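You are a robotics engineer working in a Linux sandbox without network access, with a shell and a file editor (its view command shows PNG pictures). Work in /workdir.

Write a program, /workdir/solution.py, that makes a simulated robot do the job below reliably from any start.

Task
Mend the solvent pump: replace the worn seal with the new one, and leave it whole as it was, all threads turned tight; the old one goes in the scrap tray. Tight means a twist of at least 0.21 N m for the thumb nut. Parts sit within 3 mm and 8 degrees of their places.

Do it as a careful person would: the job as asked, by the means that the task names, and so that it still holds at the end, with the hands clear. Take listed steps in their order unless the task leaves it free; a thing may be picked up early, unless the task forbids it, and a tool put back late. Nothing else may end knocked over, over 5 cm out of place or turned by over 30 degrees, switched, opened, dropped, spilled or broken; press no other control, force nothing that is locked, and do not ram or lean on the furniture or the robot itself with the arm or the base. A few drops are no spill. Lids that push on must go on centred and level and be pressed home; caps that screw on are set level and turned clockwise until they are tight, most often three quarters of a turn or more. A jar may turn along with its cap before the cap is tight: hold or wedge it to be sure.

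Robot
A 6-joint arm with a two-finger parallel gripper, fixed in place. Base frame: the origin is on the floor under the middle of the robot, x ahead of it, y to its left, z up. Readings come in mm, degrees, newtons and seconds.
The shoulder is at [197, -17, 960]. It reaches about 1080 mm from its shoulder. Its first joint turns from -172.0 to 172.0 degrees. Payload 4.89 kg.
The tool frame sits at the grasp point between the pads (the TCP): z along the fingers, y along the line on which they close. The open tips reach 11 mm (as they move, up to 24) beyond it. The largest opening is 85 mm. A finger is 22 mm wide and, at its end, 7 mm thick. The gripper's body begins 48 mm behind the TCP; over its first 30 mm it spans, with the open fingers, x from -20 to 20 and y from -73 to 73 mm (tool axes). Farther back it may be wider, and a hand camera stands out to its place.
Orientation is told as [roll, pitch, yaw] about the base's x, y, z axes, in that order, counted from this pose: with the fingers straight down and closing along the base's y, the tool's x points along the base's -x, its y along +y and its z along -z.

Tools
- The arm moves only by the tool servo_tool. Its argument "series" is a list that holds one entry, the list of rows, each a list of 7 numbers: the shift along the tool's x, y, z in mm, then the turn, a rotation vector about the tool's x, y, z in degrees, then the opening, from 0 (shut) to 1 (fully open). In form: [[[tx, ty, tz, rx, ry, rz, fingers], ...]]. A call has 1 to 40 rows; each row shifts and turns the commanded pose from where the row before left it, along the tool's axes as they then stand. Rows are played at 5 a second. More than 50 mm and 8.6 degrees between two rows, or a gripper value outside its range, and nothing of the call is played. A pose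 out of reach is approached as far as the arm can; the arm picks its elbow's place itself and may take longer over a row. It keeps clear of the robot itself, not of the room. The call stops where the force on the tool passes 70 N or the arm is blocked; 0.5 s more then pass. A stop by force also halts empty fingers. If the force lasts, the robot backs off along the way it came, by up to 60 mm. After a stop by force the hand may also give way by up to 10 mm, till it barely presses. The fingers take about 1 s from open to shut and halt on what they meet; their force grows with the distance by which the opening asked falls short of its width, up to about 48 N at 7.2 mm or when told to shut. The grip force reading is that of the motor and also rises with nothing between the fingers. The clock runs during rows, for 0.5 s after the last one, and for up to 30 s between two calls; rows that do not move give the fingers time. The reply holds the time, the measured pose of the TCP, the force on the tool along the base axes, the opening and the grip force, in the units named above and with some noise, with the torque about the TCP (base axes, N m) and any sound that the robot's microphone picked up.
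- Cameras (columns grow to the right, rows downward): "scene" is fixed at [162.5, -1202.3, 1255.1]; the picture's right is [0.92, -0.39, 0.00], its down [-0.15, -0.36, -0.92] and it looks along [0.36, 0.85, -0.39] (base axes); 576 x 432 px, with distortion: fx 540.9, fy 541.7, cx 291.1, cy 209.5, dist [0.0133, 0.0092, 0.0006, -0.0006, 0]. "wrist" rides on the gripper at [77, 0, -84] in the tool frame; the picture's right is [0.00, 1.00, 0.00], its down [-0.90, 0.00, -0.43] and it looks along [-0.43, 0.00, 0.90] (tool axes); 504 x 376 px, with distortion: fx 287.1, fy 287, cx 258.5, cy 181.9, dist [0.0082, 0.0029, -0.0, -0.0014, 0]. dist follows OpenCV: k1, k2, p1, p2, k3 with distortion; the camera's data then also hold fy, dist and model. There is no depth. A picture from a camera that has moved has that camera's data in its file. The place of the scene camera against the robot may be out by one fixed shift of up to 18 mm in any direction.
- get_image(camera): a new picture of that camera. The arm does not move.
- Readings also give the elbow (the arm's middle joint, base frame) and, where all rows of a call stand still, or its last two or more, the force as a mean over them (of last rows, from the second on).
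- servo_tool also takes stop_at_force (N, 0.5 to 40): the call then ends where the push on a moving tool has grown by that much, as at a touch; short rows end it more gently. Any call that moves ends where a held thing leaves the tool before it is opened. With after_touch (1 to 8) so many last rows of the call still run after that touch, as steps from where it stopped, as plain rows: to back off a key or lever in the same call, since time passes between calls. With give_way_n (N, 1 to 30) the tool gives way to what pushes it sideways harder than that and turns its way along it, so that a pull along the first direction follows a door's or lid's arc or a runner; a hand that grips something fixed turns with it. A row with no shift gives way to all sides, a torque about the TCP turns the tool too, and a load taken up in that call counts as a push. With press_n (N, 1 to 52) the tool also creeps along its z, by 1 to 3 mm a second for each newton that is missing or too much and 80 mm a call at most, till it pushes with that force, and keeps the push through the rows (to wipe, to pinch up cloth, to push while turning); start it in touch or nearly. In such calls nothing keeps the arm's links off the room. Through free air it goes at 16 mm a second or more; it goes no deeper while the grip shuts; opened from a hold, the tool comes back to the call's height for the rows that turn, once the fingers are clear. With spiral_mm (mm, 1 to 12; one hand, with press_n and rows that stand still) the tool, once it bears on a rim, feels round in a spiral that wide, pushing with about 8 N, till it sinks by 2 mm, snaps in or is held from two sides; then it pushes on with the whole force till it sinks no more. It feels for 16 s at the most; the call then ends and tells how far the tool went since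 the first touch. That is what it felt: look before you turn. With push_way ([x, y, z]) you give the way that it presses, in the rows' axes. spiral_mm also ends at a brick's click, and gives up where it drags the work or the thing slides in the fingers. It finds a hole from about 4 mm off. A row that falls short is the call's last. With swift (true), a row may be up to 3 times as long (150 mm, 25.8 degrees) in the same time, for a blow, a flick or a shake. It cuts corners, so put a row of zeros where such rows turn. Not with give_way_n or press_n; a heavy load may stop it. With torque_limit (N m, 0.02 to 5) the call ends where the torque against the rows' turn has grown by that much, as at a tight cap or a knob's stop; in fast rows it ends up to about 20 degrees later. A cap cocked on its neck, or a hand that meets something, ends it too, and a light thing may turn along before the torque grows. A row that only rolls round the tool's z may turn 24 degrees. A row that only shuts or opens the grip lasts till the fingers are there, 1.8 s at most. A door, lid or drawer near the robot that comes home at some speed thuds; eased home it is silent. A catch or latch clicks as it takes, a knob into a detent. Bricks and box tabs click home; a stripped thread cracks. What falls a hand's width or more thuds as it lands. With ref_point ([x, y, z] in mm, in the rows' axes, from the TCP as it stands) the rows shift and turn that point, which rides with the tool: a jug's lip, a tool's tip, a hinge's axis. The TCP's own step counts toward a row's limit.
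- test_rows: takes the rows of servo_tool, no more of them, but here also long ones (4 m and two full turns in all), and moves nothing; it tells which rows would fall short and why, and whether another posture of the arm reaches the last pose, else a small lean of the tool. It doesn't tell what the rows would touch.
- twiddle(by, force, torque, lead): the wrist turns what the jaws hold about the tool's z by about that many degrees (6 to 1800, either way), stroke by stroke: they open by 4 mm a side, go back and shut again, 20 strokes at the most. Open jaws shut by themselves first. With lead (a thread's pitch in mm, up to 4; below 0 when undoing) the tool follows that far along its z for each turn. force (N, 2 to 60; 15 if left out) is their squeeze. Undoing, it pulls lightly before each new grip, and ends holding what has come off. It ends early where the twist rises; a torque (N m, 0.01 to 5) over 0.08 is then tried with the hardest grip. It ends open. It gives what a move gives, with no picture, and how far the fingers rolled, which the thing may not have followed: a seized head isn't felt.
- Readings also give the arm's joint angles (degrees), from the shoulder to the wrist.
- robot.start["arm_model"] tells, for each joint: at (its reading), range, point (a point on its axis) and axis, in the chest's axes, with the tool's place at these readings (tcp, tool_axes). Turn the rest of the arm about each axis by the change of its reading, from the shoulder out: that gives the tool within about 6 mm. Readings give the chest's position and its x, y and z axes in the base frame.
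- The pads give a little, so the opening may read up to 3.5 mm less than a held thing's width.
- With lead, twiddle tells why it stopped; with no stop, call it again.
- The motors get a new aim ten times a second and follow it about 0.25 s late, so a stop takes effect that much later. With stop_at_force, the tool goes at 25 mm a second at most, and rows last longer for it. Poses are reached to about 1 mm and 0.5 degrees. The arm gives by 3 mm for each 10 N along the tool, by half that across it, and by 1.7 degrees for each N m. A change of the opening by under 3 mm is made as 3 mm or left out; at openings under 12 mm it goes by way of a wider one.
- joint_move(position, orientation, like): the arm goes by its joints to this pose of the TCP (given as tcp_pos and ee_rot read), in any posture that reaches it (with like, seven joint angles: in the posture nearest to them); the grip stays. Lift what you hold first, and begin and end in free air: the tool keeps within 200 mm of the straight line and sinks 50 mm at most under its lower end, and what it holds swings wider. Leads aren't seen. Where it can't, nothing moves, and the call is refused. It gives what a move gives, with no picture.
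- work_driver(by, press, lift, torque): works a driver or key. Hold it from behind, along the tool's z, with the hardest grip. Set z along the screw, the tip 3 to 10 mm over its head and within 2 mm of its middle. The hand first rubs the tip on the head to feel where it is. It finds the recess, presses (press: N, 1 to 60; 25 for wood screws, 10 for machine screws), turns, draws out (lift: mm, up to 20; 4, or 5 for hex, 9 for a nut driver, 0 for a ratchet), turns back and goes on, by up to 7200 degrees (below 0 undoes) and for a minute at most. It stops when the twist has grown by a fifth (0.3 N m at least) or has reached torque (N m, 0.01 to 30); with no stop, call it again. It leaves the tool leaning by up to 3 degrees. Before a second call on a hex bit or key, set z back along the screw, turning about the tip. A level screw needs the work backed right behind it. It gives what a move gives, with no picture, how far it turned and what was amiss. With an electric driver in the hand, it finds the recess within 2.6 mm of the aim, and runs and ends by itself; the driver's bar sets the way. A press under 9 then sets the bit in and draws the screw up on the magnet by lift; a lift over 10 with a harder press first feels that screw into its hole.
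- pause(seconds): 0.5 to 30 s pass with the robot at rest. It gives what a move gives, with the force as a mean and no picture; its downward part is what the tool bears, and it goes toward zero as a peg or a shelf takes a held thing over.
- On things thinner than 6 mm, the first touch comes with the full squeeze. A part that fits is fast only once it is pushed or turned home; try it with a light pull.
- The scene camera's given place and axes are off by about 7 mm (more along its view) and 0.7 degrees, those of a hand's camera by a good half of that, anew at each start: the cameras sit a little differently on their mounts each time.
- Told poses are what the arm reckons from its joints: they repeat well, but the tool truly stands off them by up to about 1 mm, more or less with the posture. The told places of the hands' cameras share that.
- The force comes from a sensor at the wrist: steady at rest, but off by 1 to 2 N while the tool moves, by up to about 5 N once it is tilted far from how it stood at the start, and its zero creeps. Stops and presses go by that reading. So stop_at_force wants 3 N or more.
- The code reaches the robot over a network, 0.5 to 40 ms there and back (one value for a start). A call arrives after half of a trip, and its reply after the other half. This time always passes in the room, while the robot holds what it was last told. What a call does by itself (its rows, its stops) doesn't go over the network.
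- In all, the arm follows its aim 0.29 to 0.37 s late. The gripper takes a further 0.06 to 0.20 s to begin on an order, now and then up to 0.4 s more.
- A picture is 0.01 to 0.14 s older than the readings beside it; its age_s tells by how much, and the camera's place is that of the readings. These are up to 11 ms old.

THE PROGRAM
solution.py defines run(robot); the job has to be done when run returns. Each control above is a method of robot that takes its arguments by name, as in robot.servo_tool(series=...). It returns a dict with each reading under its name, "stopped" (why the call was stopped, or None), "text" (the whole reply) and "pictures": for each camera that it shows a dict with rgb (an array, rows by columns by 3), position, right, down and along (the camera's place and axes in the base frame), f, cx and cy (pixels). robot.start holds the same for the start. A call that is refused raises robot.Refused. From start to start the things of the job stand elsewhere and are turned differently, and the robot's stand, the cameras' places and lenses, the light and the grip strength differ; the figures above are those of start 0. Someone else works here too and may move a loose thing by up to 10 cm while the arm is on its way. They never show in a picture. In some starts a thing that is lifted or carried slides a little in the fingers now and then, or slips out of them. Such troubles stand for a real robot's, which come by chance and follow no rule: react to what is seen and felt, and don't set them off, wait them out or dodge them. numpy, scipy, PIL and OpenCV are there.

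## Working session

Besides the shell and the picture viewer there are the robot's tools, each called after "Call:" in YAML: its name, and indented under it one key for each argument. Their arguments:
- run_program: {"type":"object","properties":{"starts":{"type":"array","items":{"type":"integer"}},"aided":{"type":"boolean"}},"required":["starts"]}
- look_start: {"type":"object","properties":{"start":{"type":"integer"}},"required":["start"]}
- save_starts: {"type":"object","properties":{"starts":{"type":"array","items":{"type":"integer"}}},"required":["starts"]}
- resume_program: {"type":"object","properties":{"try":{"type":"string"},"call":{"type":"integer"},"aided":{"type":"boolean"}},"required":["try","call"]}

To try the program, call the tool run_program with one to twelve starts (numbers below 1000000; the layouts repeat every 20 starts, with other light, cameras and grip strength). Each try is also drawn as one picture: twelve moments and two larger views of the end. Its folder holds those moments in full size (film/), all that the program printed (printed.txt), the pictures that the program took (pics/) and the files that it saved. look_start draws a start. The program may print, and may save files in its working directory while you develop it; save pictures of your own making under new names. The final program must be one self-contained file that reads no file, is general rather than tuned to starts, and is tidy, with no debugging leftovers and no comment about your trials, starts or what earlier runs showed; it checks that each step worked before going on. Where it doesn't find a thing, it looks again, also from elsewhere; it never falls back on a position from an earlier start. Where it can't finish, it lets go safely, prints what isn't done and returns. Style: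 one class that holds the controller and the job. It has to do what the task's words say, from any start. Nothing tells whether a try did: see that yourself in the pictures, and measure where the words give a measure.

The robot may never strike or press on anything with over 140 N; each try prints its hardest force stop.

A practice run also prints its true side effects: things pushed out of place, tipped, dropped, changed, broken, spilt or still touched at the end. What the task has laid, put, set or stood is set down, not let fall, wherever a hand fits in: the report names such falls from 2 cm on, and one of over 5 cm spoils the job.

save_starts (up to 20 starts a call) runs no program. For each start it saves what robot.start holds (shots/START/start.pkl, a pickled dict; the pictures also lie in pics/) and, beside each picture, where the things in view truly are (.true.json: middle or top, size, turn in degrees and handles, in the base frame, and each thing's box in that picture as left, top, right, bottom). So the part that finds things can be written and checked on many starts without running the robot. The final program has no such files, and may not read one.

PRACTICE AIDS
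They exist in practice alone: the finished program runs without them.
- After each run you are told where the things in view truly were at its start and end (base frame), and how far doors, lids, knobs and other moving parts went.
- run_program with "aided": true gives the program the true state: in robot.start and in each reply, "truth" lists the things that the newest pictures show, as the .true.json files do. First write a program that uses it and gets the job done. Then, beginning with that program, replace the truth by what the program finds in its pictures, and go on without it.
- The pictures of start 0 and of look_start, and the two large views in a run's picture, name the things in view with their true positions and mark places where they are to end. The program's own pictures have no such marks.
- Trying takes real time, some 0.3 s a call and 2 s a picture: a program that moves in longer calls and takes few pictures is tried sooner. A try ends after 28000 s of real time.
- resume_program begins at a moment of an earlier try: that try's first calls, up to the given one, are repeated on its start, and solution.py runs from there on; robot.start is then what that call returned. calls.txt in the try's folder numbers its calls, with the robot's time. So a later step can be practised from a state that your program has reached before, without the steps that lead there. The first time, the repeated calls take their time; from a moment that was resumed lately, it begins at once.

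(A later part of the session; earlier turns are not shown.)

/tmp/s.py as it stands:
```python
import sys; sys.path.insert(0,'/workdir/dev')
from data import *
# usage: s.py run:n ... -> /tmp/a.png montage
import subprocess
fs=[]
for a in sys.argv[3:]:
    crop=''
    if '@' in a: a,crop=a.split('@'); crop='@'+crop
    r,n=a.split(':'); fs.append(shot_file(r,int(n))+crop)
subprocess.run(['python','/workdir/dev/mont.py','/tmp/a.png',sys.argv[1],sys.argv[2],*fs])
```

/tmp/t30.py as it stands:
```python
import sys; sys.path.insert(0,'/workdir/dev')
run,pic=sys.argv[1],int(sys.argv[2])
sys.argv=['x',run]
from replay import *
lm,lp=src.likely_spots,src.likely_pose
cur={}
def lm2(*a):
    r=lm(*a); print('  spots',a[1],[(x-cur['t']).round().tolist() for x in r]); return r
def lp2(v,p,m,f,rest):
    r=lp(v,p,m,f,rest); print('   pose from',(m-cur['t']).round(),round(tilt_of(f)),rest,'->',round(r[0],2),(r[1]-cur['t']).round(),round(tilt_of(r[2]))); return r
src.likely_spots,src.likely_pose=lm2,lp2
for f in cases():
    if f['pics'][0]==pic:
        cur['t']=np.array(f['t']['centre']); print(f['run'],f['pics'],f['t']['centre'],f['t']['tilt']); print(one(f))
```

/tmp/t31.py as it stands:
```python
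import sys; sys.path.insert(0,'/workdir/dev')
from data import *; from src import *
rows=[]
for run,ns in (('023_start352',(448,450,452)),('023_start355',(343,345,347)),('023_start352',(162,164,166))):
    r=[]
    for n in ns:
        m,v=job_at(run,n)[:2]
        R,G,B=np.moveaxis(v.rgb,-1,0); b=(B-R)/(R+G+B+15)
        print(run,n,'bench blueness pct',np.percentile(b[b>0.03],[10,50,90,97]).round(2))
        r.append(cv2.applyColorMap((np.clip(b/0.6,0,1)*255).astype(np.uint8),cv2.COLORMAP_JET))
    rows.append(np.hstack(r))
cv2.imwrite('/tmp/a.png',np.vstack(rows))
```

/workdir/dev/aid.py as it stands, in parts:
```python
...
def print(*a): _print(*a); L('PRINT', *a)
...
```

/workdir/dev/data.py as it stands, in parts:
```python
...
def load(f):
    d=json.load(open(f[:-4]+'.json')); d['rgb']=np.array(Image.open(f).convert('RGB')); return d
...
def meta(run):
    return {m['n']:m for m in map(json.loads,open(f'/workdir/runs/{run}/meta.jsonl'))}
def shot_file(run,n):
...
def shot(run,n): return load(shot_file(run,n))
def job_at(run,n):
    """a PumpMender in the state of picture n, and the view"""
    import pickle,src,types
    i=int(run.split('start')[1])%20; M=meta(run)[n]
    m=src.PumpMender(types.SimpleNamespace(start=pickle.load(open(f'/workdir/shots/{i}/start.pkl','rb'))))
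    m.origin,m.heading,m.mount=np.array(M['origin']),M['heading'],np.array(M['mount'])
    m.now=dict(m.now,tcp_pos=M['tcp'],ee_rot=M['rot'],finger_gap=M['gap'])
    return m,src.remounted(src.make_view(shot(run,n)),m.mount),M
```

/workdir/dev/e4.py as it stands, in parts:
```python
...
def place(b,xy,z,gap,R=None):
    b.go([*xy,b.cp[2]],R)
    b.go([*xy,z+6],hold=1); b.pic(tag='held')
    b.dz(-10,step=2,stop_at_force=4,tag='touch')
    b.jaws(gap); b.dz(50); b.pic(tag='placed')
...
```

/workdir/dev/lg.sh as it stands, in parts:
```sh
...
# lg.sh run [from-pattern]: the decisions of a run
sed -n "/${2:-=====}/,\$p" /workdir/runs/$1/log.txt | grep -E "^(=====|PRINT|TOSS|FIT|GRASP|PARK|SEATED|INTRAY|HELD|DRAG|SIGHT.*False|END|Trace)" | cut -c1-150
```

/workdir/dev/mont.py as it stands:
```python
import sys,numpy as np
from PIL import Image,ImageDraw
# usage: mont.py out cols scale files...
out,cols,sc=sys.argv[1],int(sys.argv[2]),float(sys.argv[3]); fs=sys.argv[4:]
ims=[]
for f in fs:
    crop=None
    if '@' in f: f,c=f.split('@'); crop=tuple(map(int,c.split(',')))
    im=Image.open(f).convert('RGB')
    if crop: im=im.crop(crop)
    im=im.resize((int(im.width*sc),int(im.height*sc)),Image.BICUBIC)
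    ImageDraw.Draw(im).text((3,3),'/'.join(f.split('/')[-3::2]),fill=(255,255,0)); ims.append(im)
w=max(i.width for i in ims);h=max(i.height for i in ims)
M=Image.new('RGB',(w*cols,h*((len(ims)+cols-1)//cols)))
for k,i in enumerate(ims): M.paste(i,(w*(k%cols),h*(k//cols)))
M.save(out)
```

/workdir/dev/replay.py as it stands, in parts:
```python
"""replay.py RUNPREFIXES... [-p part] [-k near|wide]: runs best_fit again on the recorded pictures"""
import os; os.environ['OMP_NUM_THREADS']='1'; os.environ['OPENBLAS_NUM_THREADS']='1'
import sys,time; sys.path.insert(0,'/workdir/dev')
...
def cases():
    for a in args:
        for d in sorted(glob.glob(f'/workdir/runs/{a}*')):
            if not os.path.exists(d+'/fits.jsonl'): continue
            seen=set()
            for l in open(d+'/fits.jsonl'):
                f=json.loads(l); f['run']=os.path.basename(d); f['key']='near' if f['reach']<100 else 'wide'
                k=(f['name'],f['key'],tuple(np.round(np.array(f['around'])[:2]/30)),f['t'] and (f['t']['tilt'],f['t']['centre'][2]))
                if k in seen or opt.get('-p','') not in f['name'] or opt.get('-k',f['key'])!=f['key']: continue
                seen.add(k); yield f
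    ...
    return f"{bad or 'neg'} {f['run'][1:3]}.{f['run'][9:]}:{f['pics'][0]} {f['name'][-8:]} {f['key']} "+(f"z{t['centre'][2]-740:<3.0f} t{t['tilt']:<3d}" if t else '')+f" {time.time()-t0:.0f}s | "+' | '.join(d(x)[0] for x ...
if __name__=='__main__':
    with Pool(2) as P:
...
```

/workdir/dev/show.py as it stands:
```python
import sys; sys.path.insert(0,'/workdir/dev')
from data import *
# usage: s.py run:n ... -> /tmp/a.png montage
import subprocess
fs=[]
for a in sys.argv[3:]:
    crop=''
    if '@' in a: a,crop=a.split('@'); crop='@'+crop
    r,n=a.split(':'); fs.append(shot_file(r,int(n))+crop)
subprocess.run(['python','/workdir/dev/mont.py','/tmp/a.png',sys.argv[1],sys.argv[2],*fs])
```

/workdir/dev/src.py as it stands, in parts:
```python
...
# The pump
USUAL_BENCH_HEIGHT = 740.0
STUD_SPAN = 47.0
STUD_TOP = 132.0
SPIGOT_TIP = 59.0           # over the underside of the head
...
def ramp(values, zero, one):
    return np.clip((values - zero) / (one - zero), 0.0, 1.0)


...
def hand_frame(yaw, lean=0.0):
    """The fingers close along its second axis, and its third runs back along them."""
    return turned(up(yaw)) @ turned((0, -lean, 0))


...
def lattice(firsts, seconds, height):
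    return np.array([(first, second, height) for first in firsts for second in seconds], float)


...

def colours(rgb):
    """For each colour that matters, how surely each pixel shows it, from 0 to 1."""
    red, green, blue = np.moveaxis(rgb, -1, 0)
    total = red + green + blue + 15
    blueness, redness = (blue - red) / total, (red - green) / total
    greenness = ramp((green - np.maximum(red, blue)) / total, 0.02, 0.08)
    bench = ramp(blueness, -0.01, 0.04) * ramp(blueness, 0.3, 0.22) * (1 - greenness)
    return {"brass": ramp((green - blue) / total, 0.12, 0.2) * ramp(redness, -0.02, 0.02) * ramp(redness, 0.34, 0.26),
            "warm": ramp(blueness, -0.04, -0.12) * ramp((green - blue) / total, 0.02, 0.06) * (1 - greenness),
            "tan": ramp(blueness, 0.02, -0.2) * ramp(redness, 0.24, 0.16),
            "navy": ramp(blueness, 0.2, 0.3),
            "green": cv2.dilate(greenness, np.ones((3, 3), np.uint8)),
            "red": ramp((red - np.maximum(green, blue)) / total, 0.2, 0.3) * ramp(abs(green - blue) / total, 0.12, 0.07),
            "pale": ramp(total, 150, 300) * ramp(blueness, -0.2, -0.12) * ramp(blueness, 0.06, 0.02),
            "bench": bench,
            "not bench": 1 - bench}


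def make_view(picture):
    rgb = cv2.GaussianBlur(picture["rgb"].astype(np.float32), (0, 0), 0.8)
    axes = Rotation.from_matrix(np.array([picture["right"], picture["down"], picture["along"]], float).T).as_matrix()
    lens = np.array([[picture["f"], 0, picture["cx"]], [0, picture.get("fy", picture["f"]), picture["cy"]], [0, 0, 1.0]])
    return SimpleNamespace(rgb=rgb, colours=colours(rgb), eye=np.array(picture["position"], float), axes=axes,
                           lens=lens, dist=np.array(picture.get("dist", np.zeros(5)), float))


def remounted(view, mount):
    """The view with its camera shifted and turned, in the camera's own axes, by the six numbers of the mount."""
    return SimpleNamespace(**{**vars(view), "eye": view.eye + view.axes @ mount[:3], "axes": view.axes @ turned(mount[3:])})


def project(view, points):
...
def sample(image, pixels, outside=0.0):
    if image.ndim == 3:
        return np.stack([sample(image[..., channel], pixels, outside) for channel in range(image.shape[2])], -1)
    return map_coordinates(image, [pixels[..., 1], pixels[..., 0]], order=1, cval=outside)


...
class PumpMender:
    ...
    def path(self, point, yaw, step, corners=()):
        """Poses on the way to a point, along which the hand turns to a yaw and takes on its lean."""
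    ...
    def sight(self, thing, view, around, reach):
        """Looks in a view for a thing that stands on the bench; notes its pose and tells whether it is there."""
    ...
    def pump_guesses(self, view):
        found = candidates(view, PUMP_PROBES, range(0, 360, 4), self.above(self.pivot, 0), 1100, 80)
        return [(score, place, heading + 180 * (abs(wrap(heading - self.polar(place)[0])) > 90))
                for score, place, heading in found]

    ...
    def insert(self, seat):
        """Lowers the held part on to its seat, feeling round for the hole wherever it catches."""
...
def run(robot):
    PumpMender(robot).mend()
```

```bash
cd /workdir; cat > /tmp/t33.py <<'E'
import sys; sys.path.insert(0,'/workdir/dev')
from data import *; from src import *
import os
def tint(rgb):
    px=rgb[::4,::4].reshape(-1,3).astype(float); tot=px.sum(1,keepdims=True)+15
    sh=px/tot; b=sh[:,2]-sh[:,0]; g=sh[:,1]-(sh[:,0]+sh[:,2])/2
    sel=(abs(b-0.09)<0.1)&(abs(g)<0.04)&(tot[:,0]>150)
    m=np.median(px[sel]/px[sel].sum(1,keepdims=True),0)
    return m,sel.mean()
W=[];S=[]
for d in sorted(glob.glob('/workdir/runs/0[12]*')):
    if not os.path.exists(d+'/meta.jsonl') or d.split('/')[-1][:3] not in('017','018','020','021','023','019'): continue
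    fs=sorted(glob.glob(d+'/pics/*wrist.png'))
    T=[tint(np.array(Image.open(f).convert('RGB'))) for f in fs[1:60:2]]
    ms=np.array([t[0] for t in T]); bl=ms[:,2]-ms[:,0]
    s=tint(np.array(Image.open(d+'/pics/000_scene.png').convert('RGB')))
    # the true bench in the scene picture
    v=make_view(load(d+'/pics/000_scene.png')); M=list(meta(os.path.basename(d)).values())[-1]
    pts=np.array(M['origin'])+lattice((-90,-70),range(-150,151,10),0)@hand_frame(M['heading']).T
    c=sample(v.rgb,project(v,pts)); c=np.median(c/c.sum(1,keepdims=True),0)
    W.append(np.median(ms,0)); S.append(c)
    print(os.path.basename(d),np.median(ms,0).round(3),'bl range',bl.min().round(3),bl.max().round(3),'share',round(min(t[1] for t in T),2),'| scene',s[0].round(3),round(s[1],2),'true',c.round(3))
print(np.mean(W,0),np.std(W,0),np.mean(S,0),np.std(S,0))
E
python /tmp/t33.py | awk 'NR%3==0 || /^\[/'
```

```text
017_start102 [0.285 0.335 0.379] bl range 0.084 0.103 share 0.45 | scene [0.312 0.336 0.352] 0.18 true [0.32  0.335 0.345]
017_start105 [0.283 0.334 0.383] bl range 0.09 0.106 share 0.4 | scene [0.272 0.337 0.39 ] 0.19 true [0.277 0.337 0.385]
017_start108 [0.298 0.331 0.371] bl range 0.061 0.08 share 0.44 | scene [0.278 0.335 0.387] 0.22 true [0.279 0.334 0.387]
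017_start111 [0.29  0.335 0.375] bl range 0.081 0.089 share 0.47 | scene [0.292 0.334 0.375] 0.27 true [nan nan nan]
018_start114 [0.307 0.338 0.354] bl range 0.037 0.051 share 0.43 | scene [0.294 0.342 0.364] 0.23 true [0.294 0.341 0.364]
018_start117 [0.315 0.335 0.35 ] bl range 0.025 0.037 share 0.45 | scene [0.284 0.34  0.374] 0.22 true [0.286 0.338 0.376]
018_start120 [0.298 0.334 0.367] bl range 0.052 0.077 share 0.42 | scene [0.286 0.337 0.377] 0.2 true [0.285 0.338 0.377]
018_start124 [0.302 0.342 0.356] bl range 0.048 0.059 share 0.41 | scene [0.287 0.342 0.371] 0.23 true [0.289 0.341 0.37 ]
019_start203 [0.3   0.335 0.365] bl range 0.052 0.072 share 0.34 | scene [0.295 0.337 0.368] 0.23 true [0.296 0.337 0.368]
019_start206 [0.294 0.334 0.371] bl range 0.061 0.084 share 0.32 | scene [0.283 0.336 0.381] 0.15 true [0.284 0.336 0.38 ]
019_start211 [0.292 0.33  0.378] bl range 0.074 0.094 share 0.32 | scene [0.295 0.336 0.369] 0.35 true [nan nan nan]
019_start218 [0.291 0.338 0.371] bl range 0.066 0.087 share 0.42 | scene [0.286 0.342 0.373] 0.18 true [0.291 0.342 0.367]
020_start143 [0.294 0.337 0.368] bl range 0.068 0.077 share 0.46 | scene [0.284 0.336 0.379] 0.23 true [0.285 0.336 0.379]
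020_start149 [0.303 0.333 0.363] bl range 0.055 0.065 share 0.46 | scene [0.291 0.334 0.375] 0.26 true [0.292 0.334 0.374]
020_start155 [0.298 0.338 0.364] bl range 0.062 0.073 share 0.4 | scene [0.296 0.337 0.367] 0.21 true [0.301 0.336 0.363]
021_start301 [0.293 0.335 0.372] bl range 0.067 0.086 share 0.31 | scene [0.299 0.335 0.364] 0.21 true [0.299 0.334 0.367]
021_start304 [0.289 0.339 0.373] bl range 0.068 0.094 share 0.4 | scene [0.283 0.342 0.376] 0.3 true [0.285 0.34  0.375]
021_start307 [0.291 0.336 0.372] bl range 0.073 0.089 share 0.36 | scene [0.289 0.334 0.377] 0.23 true [nan nan nan]
021_start310 [0.287 0.334 0.378] bl range 0.079 0.102 share 0.34 | scene [0.276 0.334 0.39 ] 0.19 true [0.275 0.335 0.39 ]
023_start344 [0.295 0.33  0.375] bl range 0.066 0.085 share 0.43 | scene [0.275 0.33  0.395] 0.37 true [nan nan nan]
023_start352 [0.304 0.337 0.358] bl range 0.043 0.061 share 0.43 | scene [0.289 0.34  0.372] 0.31 true [0.289 0.339 0.373]
023_start355 [0.294 0.334 0.372] bl range 0.067 0.083 share 0.35 | scene [0.287 0.339 0.374] 0.18 true [0.289 0.34  0.372]
023_start358 [0.29 0.34 0.37] bl range 0.068 0.088 share 0.31 | scene [0.286 0.342 0.369] 0.16 true [0.284 0.341 0.375]
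[0.29420096 0.33575235 0.36988373] [0.00979158 0.00303788 0.00950881] [nan nan nan] [nan nan nan]/tmp/t33.py:20: RuntimeWarning: invalid value encountered in divide
  c=sample(v.rgb,project(v,pts)); c=np.median(c/c.sum(1,keepdims=True),0)
```

```bash
cd /workdir; sed -i 's|b=(B-R)/(R+G+B+15)|b=2*(B-G)/(R+G+B+15)|' /tmp/t31.py; python /tmp/t31.py
```

```text
023_start352 448 bench blueness pct [0.03 0.04 0.06 0.07]
023_start352 450 bench blueness pct [0.03 0.04 0.06 0.07]
023_start352 452 bench blueness pct [0.04 0.05 0.06 0.26]
023_start355 343 bench blueness pct [0.05 0.07 0.09 0.2 ]
023_start355 345 bench blueness pct [0.05 0.07 0.09 0.1 ]
023_start355 347 bench blueness pct [0.05 0.07 0.09 0.39]
023_start352 162 bench blueness pct [0.03 0.04 0.06 0.23]
023_start352 164 bench blueness pct [0.03 0.04 0.05 0.26]
023_start352 166 bench blueness pct [0.03 0.04 0.06 0.34]
```

View /tmp/a.png

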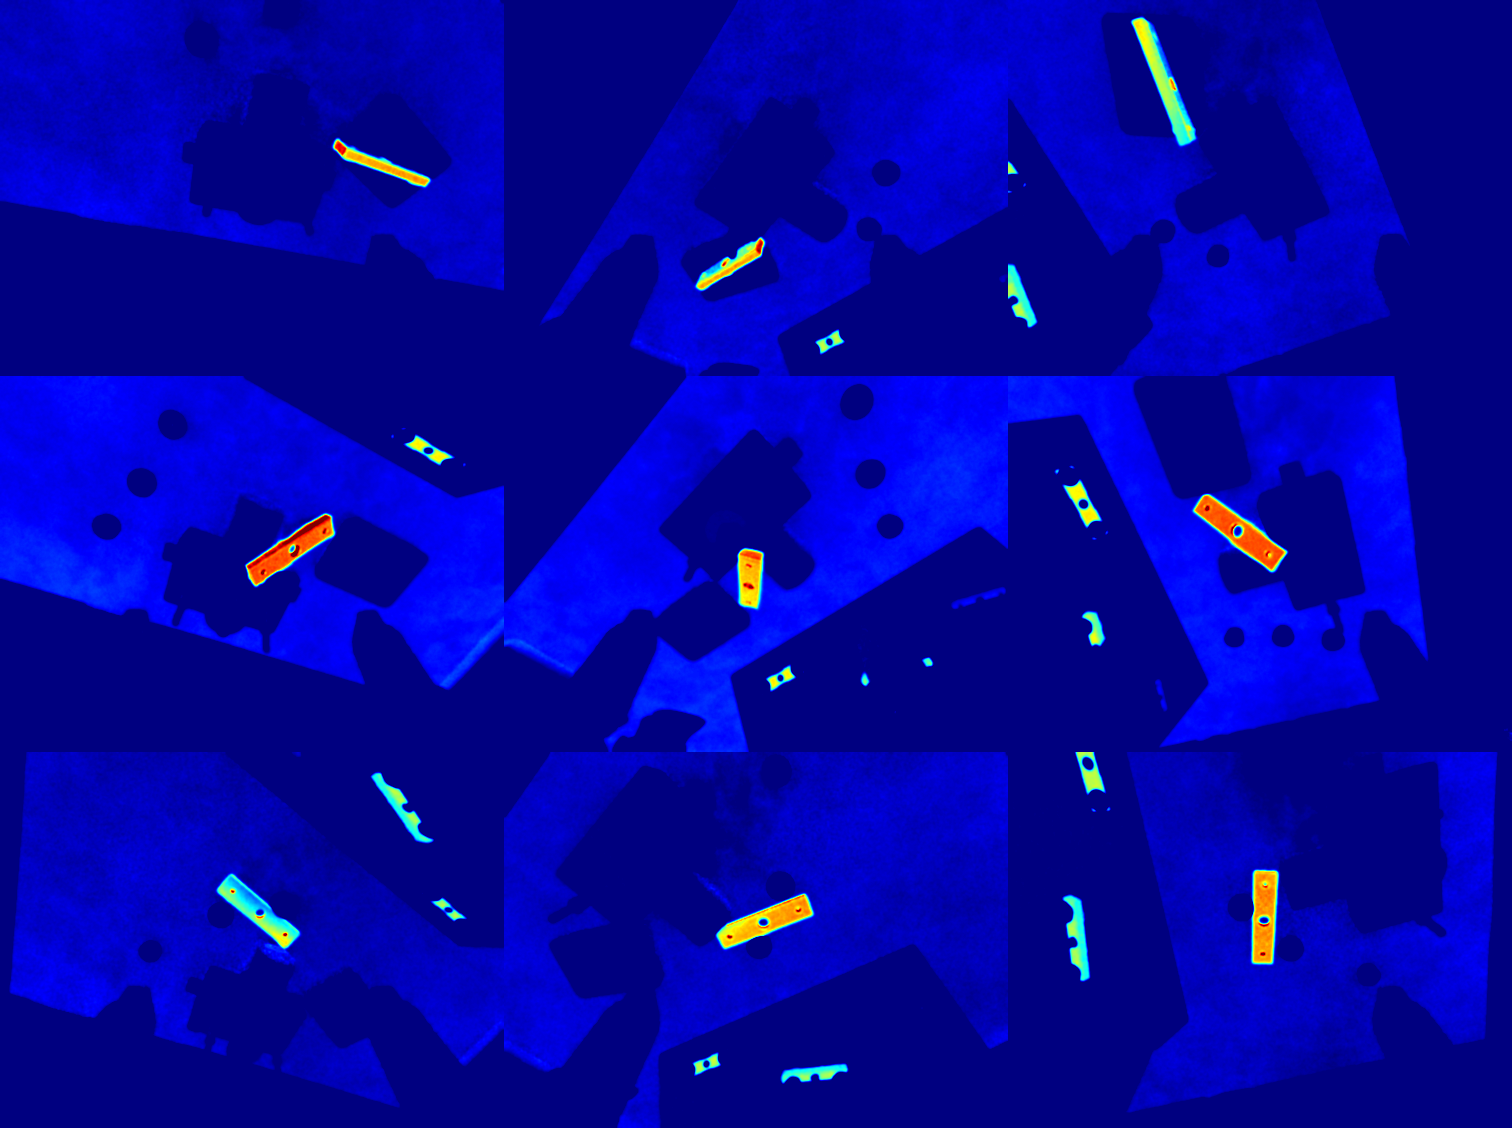

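```bash
cd /workdir; cp dev/src.py dev/src_v5.py; python - <<'E'
s=open('dev/src.py').read()
old=s[s.index('def colours(rgb):'):s.index('def make_view')]
new='''def balanced(rgb):
    """The picture without its colour cast, which is read from the bench."""
    tints = rgb / (rgb.sum(-1, keepdims=True) + 1e-3)
    bench = (abs(tints - BENCH_TINT).max(-1) < 0.05) & (abs(rgb.max(-1) - 145) < 95)
    return rgb * (BENCH_TINT / np.median(tints[bench], axis=0)).astype(np.float32) if bench.mean() > 0.05 else rgb


def colours(rgb):
    """For each colour that matters, how surely each pixel shows it, from 0 to 1."""
    red, green, blue = np.moveaxis(balanced(rgb), -1, 0)
    total = red + green + blue + 15
    blueness, redness, yellowness = (blue - red) / total, (red - green) / total, (green - blue) / total
    greenness = ramp((green - np.maximum(red, blue)) / total, 0.02, 0.08)
    navy = ramp(np.maximum(blueness, -2 * yellowness), 0.15, 0.23)
    bench = ramp(blueness, -0.01, 0.04) * (1 - navy) * (1 - greenness)
    return {"brass": ramp(yellowness, 0.12, 0.2) * ramp(redness, -0.02, 0.02) * ramp(redness, 0.34, 0.26),
            "warm": ramp(blueness, -0.04, -0.12) * ramp(yellowness, 0.02, 0.06) * (1 - greenness),
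            "tan": ramp(blueness, 0.02, -0.2) * ramp(redness, 0.24, 0.16),
            "navy": navy,
            "green": cv2.dilate(greenness, np.ones((3, 3), np.uint8)),
            "red": ramp((red - np.maximum(green, blue)) / total, 0.2, 0.3) * ramp(abs(yellowness), 0.12, 0.07),
            "pale": ramp(total, 150, 300) * ramp(blueness, -0.2, -0.12) * ramp(blueness, 0.06, 0.02),
            "bench": bench,
            "not bench": 1 - bench}


'''
s=s.replace(old,new)
s=s.replace("USUAL_BENCH_HEIGHT = 740.0\n","USUAL_BENCH_HEIGHT = 740.0\nBENCH_TINT = np.array([0.293, 0.336, 0.371])    # its shares of red, green and blue\n")
open('dev/src.py','w').write(s)
E
cat > dev/regress.py <<'E'
"""old against new colours: pump guesses and sightings on recorded pictures"""
import os; os.environ['OMP_NUM_THREADS']='1'; os.environ['OPENBLAS_NUM_THREADS']='1'
import sys,pickle,types,re; sys.path.insert(0,'/workdir/dev')
from data import *; import src, src_v5 as old
from multiprocessing import Pool
def job(mod,run,M):
    i=int(run.split('start')[1])%20
    m=mod.PumpMender(types.SimpleNamespace(start=pickle.load(open(f'/workdir/shots/{i}/start.pkl','rb'))))
    m.origin,m.heading,m.mount=np.array(M['origin']),M['heading'],np.array(M['mount']); return m
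def one(run):
    d=f'/workdir/runs/{run}'; MM=meta(run); last=list(MM.values())[-1]; out={}
    lines=open(d+'/log.txt').read().splitlines(); ev=[]; n=None
    for l in lines:
        if ' PIC' in l: n=int(l.split()[0][1:])
        g=re.match(r'SIGHT (.*) reach (\d+) (True|False)',l)
        if g: ev.append((n,g[1],int(g[2])))
    for name,mod in (('old',old),('new',src)):
        r=[]
        for k,n in enumerate(list(MM)[:2]):
            m=job(mod,run,MM[n]); G=m.pump_guesses(mod.make_view(shot(run,n)))
            e=[np.linalg.norm((g[1]-last['origin'])[:2]) for g in G]
            good=[g[0] for g,x in zip(G,e) if x<50]; bad=[g[0] for g,x in zip(G,e) if x>=80]
            r.append((round(max(good,default=0),2),round(max(bad,default=0),2)))
        miss=[];errs=[]
        for n,nm,reach in ev:
            M=MM[n]; m=job(mod,run,M); p=[p for p in (*m.parts,m.tray) if p.name==nm][0]
            T=[t for t in M['truth'] if t['name'] in nm and t['tilt'] in(0,180) and t['centre'][2]<775]
            for q in m.parts: q.on_pump=False
            if not T: continue
            v=mod.remounted(mod.make_view(shot(run,n)),m.mount); t=min(T,key=lambda t:np.linalg.norm(np.subtract(t['centre'],M['tcp'])))
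            ok=m.sight(p,v,np.array(t['centre'])+(5,5,0),reach)
            e=ok and np.linalg.norm(p.place[:2]-t['centre'][:2])
            if not ok or e>5: miss.append(f"{n}{nm.split()[-1]}{'' if not ok else round(e)}")
            else: errs.append(e)
        out[name]=f"{np.array(r).ravel().tolist()} n{len(errs)} e{np.mean(errs):.1f} {' '.join(miss)}"
    return f"{run[1:3]}.{run[9:]} {out['old']} || {out['new']}"
if __name__=='__main__':
    runs=[os.path.basename(d) for a in sys.argv[1:] for d in sorted(glob.glob(f'/workdir/runs/{a}*'))]
    with Pool(2) as P:
        for r in P.imap(one,runs): print(r,flush=True)
E
time python dev/regress.py 017 018 020
```

```text
17.100 [0.24, 0.0, 0.64, 0.01] n13 e1.0 20seal || [0.38, 0.01, 0.64, 0.01] n13 e1.0 20seal
17.101 [0.28, 0.01, 0.57, 0.01] n14 e0.5  || [0.46, 0.03, 0.61, 0.01] n14 e0.5 
17.102 [0.06, 0.0, 0.58, 0.01] n13 e1.2 20seal || [0.22, 0.01, 0.61, 0.01] n13 e1.2 20seal
17.103 [0.26, 0.02, 0.29, 0.01] n13 e1.2 20tray || [0.46, 0.06, 0.37, 0.02] n14 e1.2 
17.104 [0.4, 0.02, 0.26, 0.01] n13 e1.2 20tray || [0.44, 0.04, 0.48, 0.01] n14 e1.0 
17.105 [0.26, 0.01, 0.63, 0.01] n13 e0.5 20seal || [0.37, 0.02, 0.62, 0.02] n13 e0.5 20seal
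17.106 [0.0, 0.01, 0.58, 0.01] n14 e1.4  || [0.0, 0.04, 0.72, 0.01] n14 e1.4 
17.107 [0.07, 0.0, 0.54, 0.01] n14 e1.0  || [0.28, 0.01, 0.6, 0.02] n14 e1.0 
17.108 [0.32, 0.0, 0.46, 0.01] n13 e1.0 20seal || [0.33, 0.01, 0.5, 0.02] n13 e1.0 20seal
17.109 [0.22, 0.0, 0.52, 0.01] n12 e1.6 20seal9 184nut77 || [0.26, 0.01, 0.56, 0.02] n13 e1.7 20seal9
17.110 [0.41, 0.01, 0.64, 0.01] n13 e0.5 20seal || [0.54, 0.03, 0.65, 0.03] n13 e0.5 20seal
17.111 [0.35, 0.01, 0.5, 0.01] n14 e0.8  || [0.37, 0.03, 0.5, 0.01] n14 e0.8 
18.112 [0.24, 0.02, 0.6, 0.01] n16 e1.1  || [0.4, 0.05, 0.59, 0.02] n16 e1.1 
18.113 [0.15, 0.01, 0.55, 0.01] n14 e1.1  || [0.33, 0.04, 0.53, 0.02] n14 e1.1 
18.114 [0.16, 0.02, 0.44, 0.01] n14 e0.7  || [0.35, 0.05, 0.56, 0.01] n14 e0.7 
18.115 [0.28, 0.01, 0.59, 0.01] n15 e0.6 166bar || [0.39, 0.02, 0.57, 0.02] n15 e0.7 166bar
18.116 [0.22, 0.02, 0.51, 0.01] n13 e1.3 20seal || [0.35, 0.02, 0.59, 0.02] n13 e1.3 20seal
18.117 [0.25, 0.02, 0.38, 0.01] n13 e1.7 180nut103 || [0.35, 0.03, 0.63, 0.02] n14 e1.6 
18.118 [0.03, 0.0, 0.9, 0.01] n12 e0.8 20seal 180nut78 || [0.03, 0.01, 0.93, 0.02] n13 e0.7 20seal
18.119 [0.26, 0.01, 0.36, 0.01] n13 e0.8 21seal || [0.02, 0.01, 0.43, 0.02] n13 e0.8 21seal
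18.120 [0.24, 0.02, 0.58, 0.01] n13 e0.8 20seal || [0.41, 0.04, 0.59, 0.01] n13 e0.7 20seal
18.122 [0.05, 0.0, 0.3, 0.01] n16 e0.8 20seal || [0.22, 0.0, 0.51, 0.01] n16 e0.8 20seal
18.123 [0.31, 0.02, 0.55, 0.01] n14 e0.8  || [0.39, 0.03, 0.59, 0.01] n13 e0.7 20tray
18.124 [0.35, 0.02, 0.4, 0.01] n13 e0.7 20tray 163bar 165bar || [0.37, 0.05, 0.54, 0.03] n16 e0.8 
20.140 [0.23, 0.0, 0.58, 0.01] n13 e1.0 20seal || [0.37, 0.01, 0.64, 0.01] n13 e1.0 20seal
20.142 [0.53, 0.02, 0.47, 0.01] n13 e1.3 20seal || [0.58, 0.05, 0.5, 0.01] n13 e1.3 20seal
20.143 [0.27, 0.0, 0.47, 0.01] n13 e1.3 20tray || [0.28, 0.02, 0.48, 0.02] n14 e1.3 
20.144 [0.3, 0.02, 0.63, 0.01] n14 e0.8  || [0.37, 0.05, 0.66, 0.02] n14 e0.8 
20.146 [0.14, 0.01, 0.51, 0.01] n14 e0.8  || [0.28, 0.02, 0.49, 0.01] n14 e0.8 
20.149 [0.35, 0.02, 0.44, 0.01] n13 e1.1 20seal6 || [0.35, 0.04, 0.48, 0.02] n13 e1.1 20seal6
20.151 [0.18, 0.01, 0.62, 0.01] n16 e0.7  || [0.24, 0.03, 0.6, 0.02] n16 e0.5 
20.152 [0.34, 0.0, 0.56, 0.01] n14 e0.6  || [0.53, 0.01, 0.52, 0.02] n14 e0.6 
20.155 [0.33, 0.01, 0.55, 0.01] n14 e0.8  || [0.35, 0.02, 0.59, 0.02] n14 e0.8 
20.158 [0.36, 0.02, 0.58, 0.01] n13 e0.8 20seal || [0.38, 0.06, 0.58, 0.01] n13 e0.8 20seal
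real	2m17.286s
user	4m27.274s
sys	0m1.157s
```

```bash
cd /workdir; cat > /tmp/t34.py <<'E'
import sys; sys.path.insert(0,'/workdir/dev')
from regress import *
ims=[]
for run in ('018_start119','018_start118','017_start106'):
    MM=meta(run); last=list(MM.values())[-1]; n=list(MM)[0]
    p=shot(run,n); v=src.make_view(p); print(run,np.median(src.balanced(v.rgb)/(v.rgb+1e-3),axis=(0,1)))
    for mod in (old,src):
        m=job(mod,run,MM[n]); print([(round(g[0],2),(g[1]-last['origin']).round().tolist(),round(g[2])) for g in m.pump_guesses(mod.make_view(p))])
    c=v.colours; ims.append(np.vstack([p['rgb'],(np.dstack([c['brass'],c['bench']*.5,c['navy']])*255).astype(np.uint8)]))
Image.fromarray(np.hstack(ims)).save('/tmp/a.png')
E
python /tmp/t34.py
```

```text
018_start119 [0.9279829  0.98566025 1.0808158 ]
[(np.float64(0.26), [9.0, 20.0, -0.0], 0), (np.float64(0.01), [-1.0, -68.0, -0.0], 340), (np.float64(0.01), [324.0, 22.0, -0.0], 8), (np.float64(0.01), [-302.0, 1019.0, -0.0], 2)]
[(np.float64(0.02), [13.0, 17.0, -0.0], 354), (np.float64(0.01), [-33.0, 84.0, -0.0], 248), (np.float64(0.0), [-4.0, -73.0, -0.0], 344), (np.float64(0.0), [58.0, 93.0, -0.0], 304)]
018_start118 [0.96154326 0.9964198  1.0359313 ]
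[(np.float64(0.17), [25.0, 64.0, 0.0], 0), (np.float64(0.03), [8.0, -20.0, 0.0], 336), (np.float64(0.0), [78.0, 136.0, 0.0], 276), (np.float64(0.0), [311.0, 180.0, 0.0], 344)]
[(np.float64(0.28), [27.0, 74.0, 0.0], 0), (np.float64(0.03), [8.0, -22.0, 0.0], 330), (np.float64(0.01), [118.0, -217.0, 0.0], 316), (np.float64(0.0), [76.0, 139.0, 0.0], 280)]
017_start106 [1.0045979  0.99454075 1.0013653 ]
[(np.float64(0.36), [42.0, -36.0, -0.0], 0), (np.float64(0.03), [28.0, 49.0, -0.0], 384), (np.float64(0.01), [262.0, 87.0, -0.0], 340), (np.float64(0.01), [240.0, 168.0, -0.0], 410)]
[(np.float64(0.38), [41.0, -37.0, -0.0], 358), (np.float64(0.04), [266.0, 84.0, -0.0], 341), (np.float64(0.03), [22.0, 50.0, -0.0], 388), (np.float64(0.01), [49.0, -119.0, -0.0], 16)]
```

View /tmp/a.png

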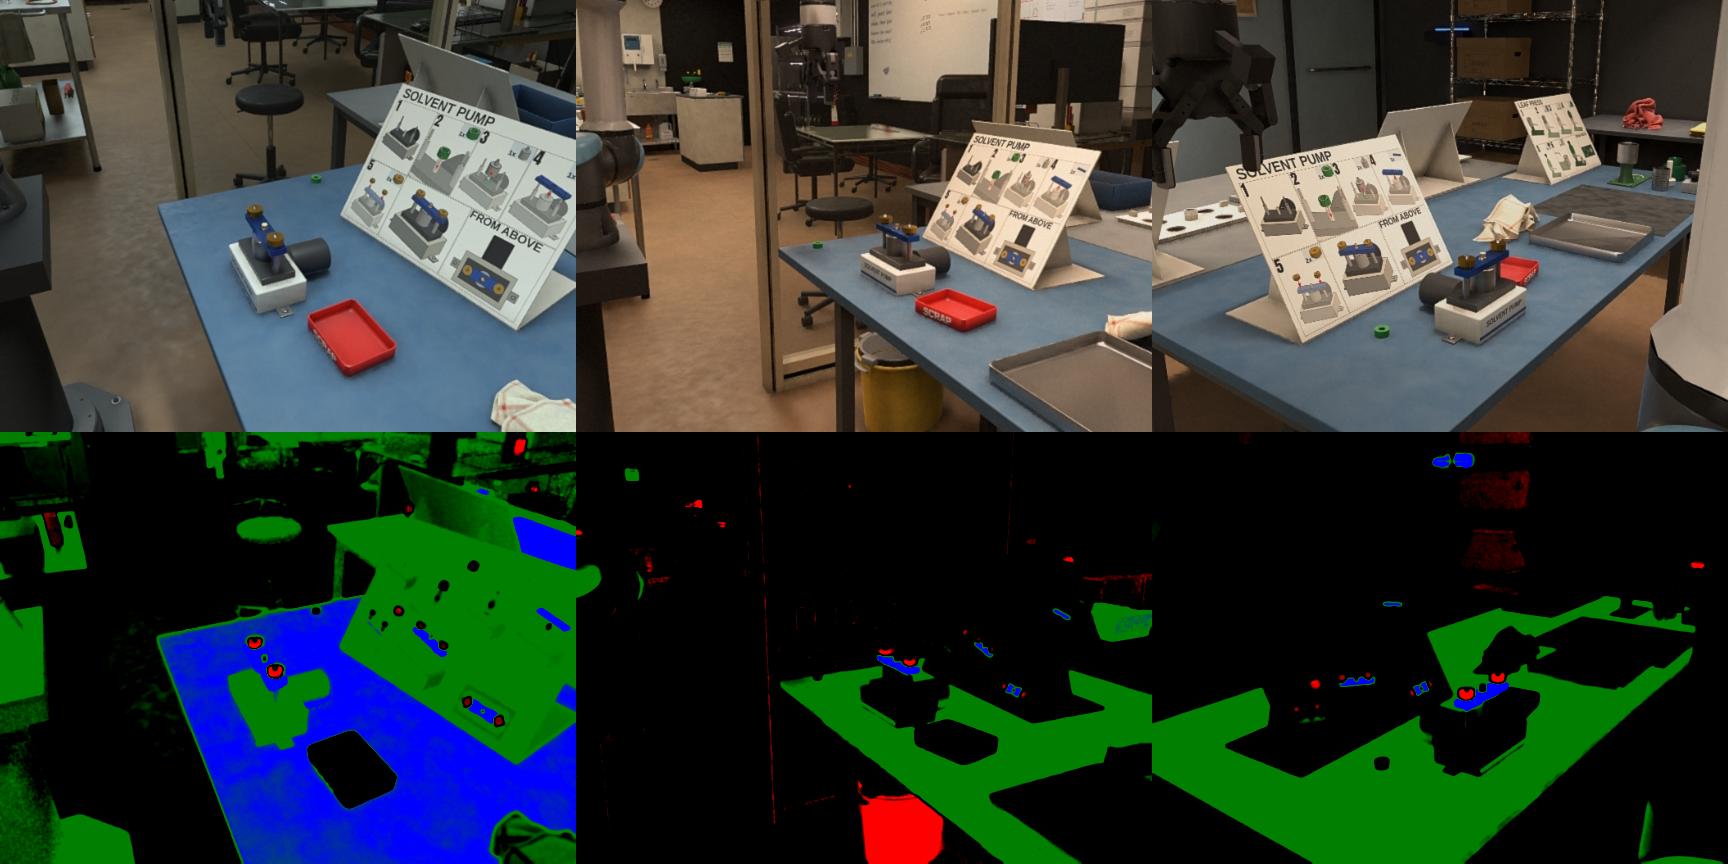

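```bash
cd /workdir; python - <<'E'
s=open('dev/src.py').read()
old=s[s.index('def balanced(rgb):'):s.index('def colours')]
new='''def balanced(rgb):
    """The picture without its colour cast, which is read from the bench: the bluest large area but for navy ones."""
    lit = rgb[abs(rgb.max(-1) - 150) < 90]
    tints = lit / lit.sum(1, keepdims=True)
    tints = tints[abs(tints - BENCH_TINT).max(1) < 0.045]
    if len(tints) < 0.1 * rgb[..., 0].size:
        return rgb
    blueness = tints[:, 2] - tints[:, 0]
    return rgb * BENCH_TINT / np.median(tints[blueness > np.percentile(blueness, 85) - 0.05], axis=0)


'''
s=s.replace(old,new)
open('dev/src.py','w').write(s)
E
cat > /tmp/t35.py <<'E'
import os; os.environ['OMP_NUM_THREADS']='1'
import sys; sys.path.insert(0,'/workdir/dev')
from data import *; from src import *
from multiprocessing import Pool
def gain(f):
    rgb=cv2.GaussianBlur(np.array(Image.open(f).convert('RGB')).astype(np.float32),(0,0),0.8)+1e-3
    g=(balanced(rgb)/rgb)[0,0]; return 0.078+(g[0]-g[2])/3, (g==1).all()
def one(d):
    fs=sorted(glob.glob(d+'/pics/*wrist.png'))[1:70]
    G=np.array([gain(f) for f in fs]); med=np.median(G[:,0]); dev=G[:,0]-med; dev[G[:,1]>0]=0
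    v=make_view(load(d+'/pics/000_scene.png')); M=list(meta(os.path.basename(d)).values())[-1]
    pts=np.array(M['origin'])+lattice((-90,-70,130),range(-150,151,10),0)@hand_frame(M['heading']).T
    b=sample(v.colours['bench'],project(v,pts),np.nan)
    return f"{os.path.basename(d)} {med:.3f} dev {dev.min():.3f} {dev.max():.3f} {os.path.basename(fs[abs(dev).argmax()])} none {int(G[:,1].sum())} scene {gain(d+'/pics/000_scene.png')[0]:.3f} bench {np.nanmean(b):.2f}", abs(dev).max()>0.02 or np.nanmean(b)<0.6
if __name__=='__main__':
    ds=[d for d in sorted(glob.glob('/workdir/runs/0[12]*')) if d.split('/')[-1][:3] in('017','018','020','021','023','019')]
    with Pool(2) as P:
        for i,(r,bad) in enumerate(P.imap(one,ds)):
            if bad or i%12==0 or '119' in r[:14]: print(r,'*'*int(bad))
E
time python /tmp/t35.py
```

```text
017_start100 0.063 dev -0.019 0.008 259_wrist.png none 0 scene 0.074 bench 0.87 
017_start110 0.088 dev -0.025 0.008 195_wrist.png none 0 scene 0.093 bench 0.83 *
018_start112 0.085 dev -0.013 0.005 278_wrist.png none 0 scene 0.088 bench 0.87 
018_start119 0.104 dev -0.016 0.008 188_wrist.png none 0 scene 0.165 bench 0.84 
019_start200 0.108 dev -0.011 0.008 409_wrist.png none 0 scene 0.113 bench 0.90 
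020_start140 0.071 dev -0.010 0.007 022_wrist.png none 0 scene 0.094 bench 0.88 
021_start302 0.096 dev -0.012 0.016 120_wrist.png none 0 scene 0.098 bench 0.88 
023_start347 0.130 dev -0.012 0.014 144_wrist.png none 0 scene 0.122 bench 0.82 
023_start357 0.112 dev -0.014 0.009 372_wrist.png none 0 scene 0.134 bench 0.31 *
real	1m18.110s
user	2m11.932s
sys	0m17.547s
```

```bash
cd /workdir; python - <<'E'
import sys; sys.path.insert(0,'/workdir/dev')
from data import *; from src import *
ims=[]
for run in ('018_start119','023_start357','017_start102'):
    p=load(f'runs/{run}/pics/000_scene.png'); v=make_view(p)
    c=v.colours; ims.append(np.vstack([p['rgb'],(np.dstack([c['brass'],c['bench']*.5,c['navy']])*255).astype(np.uint8)]))
Image.fromarray(np.hstack(ims)).resize((1296,648)).save('/tmp/a.png')
E
python dev/regress.py 018_start119 023 021_start30[0-4] | cut -c1-200
```

```text
18.119 [0.26, 0.01, 0.36, 0.01] n13 e0.8 21seal || [0.26, 0.01, 0.42, 0.02] n13 e0.8 21seal
23.342 [0.16, 0.02, 0.61, 0.01] n20 e1.6 20seal || [0.32, 0.02, 0.6, 0.01] n20 e1.5 20seal
23.344 [0.35, 0.01, 0.44, 0.01] n14 e0.5  || [0.36, 0.04, 0.44, 0.02] n14 e0.5 
23.347 [0.37, 0.02, 0.58, 0.01] n14 e1.0  || [0.39, 0.04, 0.56, 0.02] n14 e1.0 
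23.349 [0.01, 0.01, 0.52, 0.01] n13 e1.0 21seal8 || [0.02, 0.01, 0.72, 0.02] n13 e1.1 21seal8
23.352 [0.31, 0.02, 0.53, 0.01] n12 e0.9  || [0.38, 0.06, 0.59, 0.02] n12 e0.9 
23.353 [0.05, 0.01, 0.45, 0.01] n14 e1.1  || [0.26, 0.03, 0.49, 0.02] n14 e1.1 
23.354 [0.17, 0.03, 0.45, 0.01] n4 e0.9  || [0.44, 0.1, 0.57, 0.01] n4 e0.9 
23.355 [0.41, 0.01, 0.58, 0.01] n2 e1.5  || [0.43, 0.02, 0.58, 0.02] n2 e1.5 
23.356 [0.27, 0.03, 0.42, 0.01] n13 e0.7 20seal || [0.4, 0.04, 0.47, 0.02] n13 e0.7 20seal
23.357 [0.23, 0.02, 0.49, 0.01] n14 e0.7  || [0.2, 0.03, 0.45, 0.01] n14 e0.8 
23.358 [0.3, 0.01, 0.67, 0.01] n14 e0.7 21seal || [0.36, 0.02, 0.67, 0.01] n14 e0.7 21seal
23.359 [0.32, 0.01, 0.47, 0.01] n12 e0.8 20seal 345bar8 || [0.33, 0.06, 0.49, 0.02] n13 e0.8 20seal
21.300 [0.36, 0.0, 0.42, 0.01] n9 e1.0 20seal || [0.42, 0.01, 0.45, 0.01] n9 e0.9 20seal
21.301 [0.13, 0.01, 0.52, 0.01] n17 e0.8  || [0.31, 0.02, 0.53, 0.01] n17 e0.8 
21.302 [0.09, 0.02, 0.57, 0.01] n1 e2.6 20seal || [0.38, 0.03, 0.54, 0.01] n1 e2.6 20seal
21.303 [0.04, 0.02, 0.73, 0.01] n14 e0.8  || [0.04, 0.05, 0.76, 0.01] n13 e0.7 20tray
21.304 [0.35, 0.02, 0.54, 0.01] n2 e1.1  || [0.34, 0.02, 0.5, 0.02] n1 e1.0 20tray
```

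View /tmp/a.png

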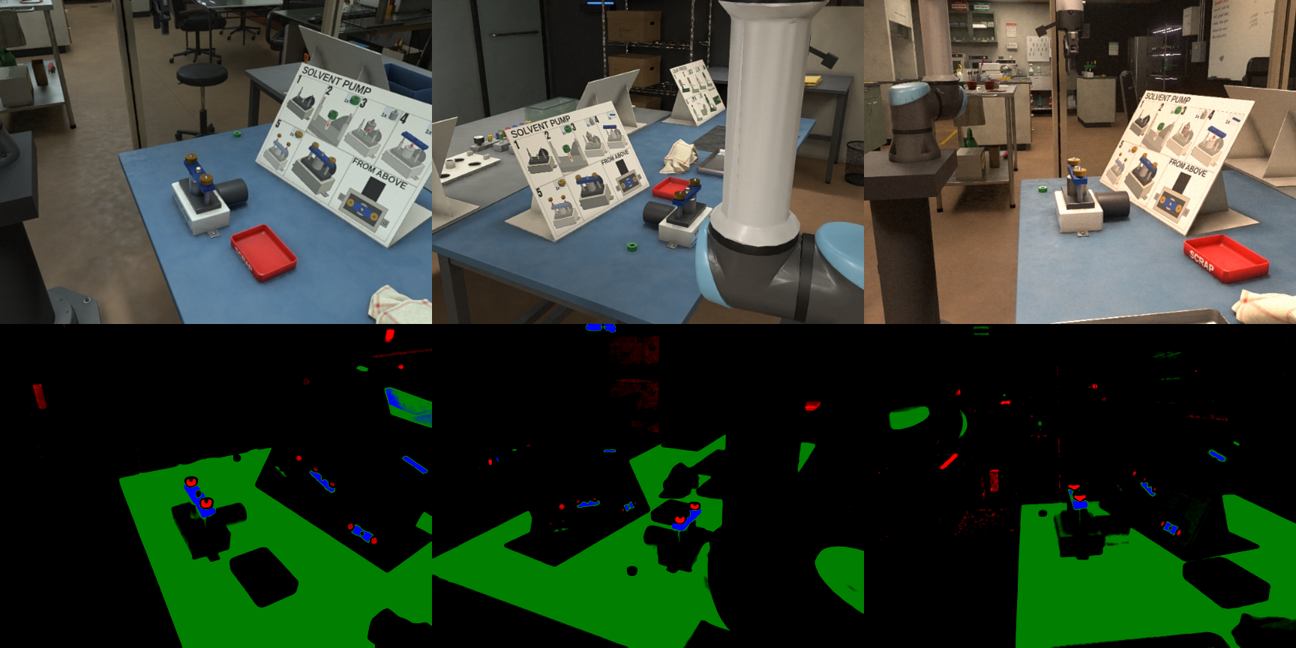

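```bash
cd /workdir; sed -i 's/abs(tints - BENCH_TINT).max(1) < 0.045/abs(tints - BENCH_TINT).max(1) < 0.055/' dev/src.py; cp dev/src.py /tmp/src_a.py; time python dev/replay.py 019 021 023 -p bar > /tmp/bar_a.txt; grep -c ^ok /tmp/bar_a.txt; grep -v ^ok /tmp/bar_a.txt | cut -c1-130
```

```text
86
BAD 21.303:279 lamp bar wide z35  t152 2s | 
neg 21.303:291 lamp bar wide  2s | 
BAD 21.303:315 lamp bar near z35  t152 2s | 
BAD 21.304:185 lamp bar wide z6   t0   2s | 
neg 21.304:191 lamp bar wide  1s | 
BAD 23.352:109 lamp bar near z12  t28  4s | f s0.74 m0.62 e3   t19  | R s0.64 m0.43 e6   t0  
neg 23.352:460 lamp bar wide  2s | 
neg 23.352:473 lamp bar wide  1s | 
BAD 23.355:355 lamp bar wide z39  t33  2s | 
neg 23.355:367 lamp bar wide  1s | 
real	2m35.562s
user	5m3.451s
sys	0m3.764s
```

```bash
cd /workdir; grep -E "352:(448|162)|355:343" /tmp/bar_a.txt | cut -c1-130; python /tmp/t30.py 021_start303 279;  python /tmp/t30.py 021_start303 315; python /tmp/t30.py 021_start304 185; python dev/show.py 3 1 021_start303:279 021_start303:281 021_start303:283 021_start304:185 021_start304:187 021_start304:189
```

```text
ok  23.352:162 lamp bar wide z6   t0   3s | R s0.92 m0.94 e1   t0   | R s0.92 m0.93 e1   t0  
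ok  23.352:448 lamp bar wide z29  t90  2s | f s0.71 m0.84 e3   t87  | f s0.71 m0.80 e3   t92 
ok  23.355:343 lamp bar wide z39  t33  2s | f s0.71 m0.45 e2   t33 
021_start303 [279, 281, 283] [195.0, 782.0, 775.0] 152
  spots navy [[7.0, -31.0, 19.0], [259.0, -15.0, -1.0], [-9.0, 37.0, -25.0]]
   pose from [  7. -31. -29.] 0 True -> 0.32 [-12.  -5. -29.] 0
   pose from [  7. -31.  19.] 0 False -> 0.49 [3. 3. 2.] 27
   pose from [  7. -31. -21.] 90 True -> 0.26 [-12.  -4. -21.] 90
   pose from [  7. -31.  19.] 90 False -> 0.33 [12.  8. 23.] 67
   pose from [259. -15. -29.] 0 True -> 0.2 [290. -73. -29.] 0
   pose from [259. -15.  -1.] 0 False -> 0.28 [253.  17.   3.] 6
   pose from [259. -15. -21.] 90 True -> 0.2 [302. -41. -21.] 90
   pose from [259. -15.  -1.] 90 False -> 0.31 [251.  17.  12.] 90
   pose from [ -9.  37. -29.] 0 True -> 0.32 [-11.  -5. -29.] 0
   pose from [ -9.  37. -25.] 0 False -> 0.38 [ -7.  -8. -16.] 11
   pose from [ -9.  37. -21.] 90 True -> 0.24 [ -2. -20. -21.] 90
   pose from [ -9.  37. -25.] 90 False -> 0.3 [-10.  -3. -40.] 75
BAD 21.303:279 lamp bar wide z35  t152 2s | 
021_start303 [315, 319, 323] [195.0, 782.0, 775.0] 152
  spots navy [[7.0, -37.0, 23.0], [-9.0, 39.0, -25.0], [35.0, 31.0, 47.0]]
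   pose from [  7. -37. -29.] 0 True -> 0.43 [  8.  -5. -29.] 0
   pose from [  7. -37.  23.] 0 False -> 0.47 [-3.  3.  8.] 16
   pose from [  7. -37. -21.] 90 True -> 0.32 [ 15.  -1. -21.] 90
   pose from [  7. -37.  23.] 90 False -> 0.46 [-12.   3.  34.] 110
   pose from [ -9.  39. -29.] 0 True -> 0.41 [  9.  -5. -29.] 0
   pose from [ -9.  39. -25.] 0 False -> 0.48 [  9.  -5. -19.] 8
   pose from [ -9.  39. -21.] 90 True -> 0.32 [  0.  -6. -21.] 90
   pose from [ -9.  39. -25.] 90 False -> 0.45 [-4. -6. -8.] 83
   pose from [ 35.  31. -29.] 0 True -> 0.29 [ 41.  50. -29.] 0
   pose from [35. 31. 47.] 0 False -> 0.37 [15.  9. 29.] 13
   pose from [ 35.  31. -21.] 90 True -> 0.23 [ 43.  42. -21.] 90
   pose from [35. 31. 47.] 90 False -> 0.22 [32. 14. 50.] 91
BAD 21.303:315 lamp bar near z35  t152 2s | 
021_start304 [185, 187, 189] [693.0, -150.0, 746.0] 0
  spots navy [[-34.0, 40.0, 4.0], [14.0, -20.0, 0.0]]
   pose from [-34.  40.   0.] 0 True -> 0.53 [ 2. -1.  0.] 0
   pose from [-34.  40.   4.] 0 False -> 0.51 [ 1. -0. -0.] 6
   pose from [-34.  40.   8.] 90 True -> 0.37 [8. 5. 8.] 90
   pose from [-34.  40.   4.] 90 False -> 0.4 [ 7.  4. 11.] 95
   pose from [ 14. -20.   0.] 0 True -> 0.53 [ 2. -0.  0.] 0
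   pose from [ 14. -20.   0.] 0 False -> 0.54 [ 2. -0. -0.] 5
   pose from [ 14. -20.   8.] 90 True -> 0.37 [8. 4. 8.] 90
   pose from [ 14. -20.   0.] 90 False -> 0.41 [ 1. -1. -1.] 97
BAD 21.304:185 lamp bar wide z6   t0   2s | 
```

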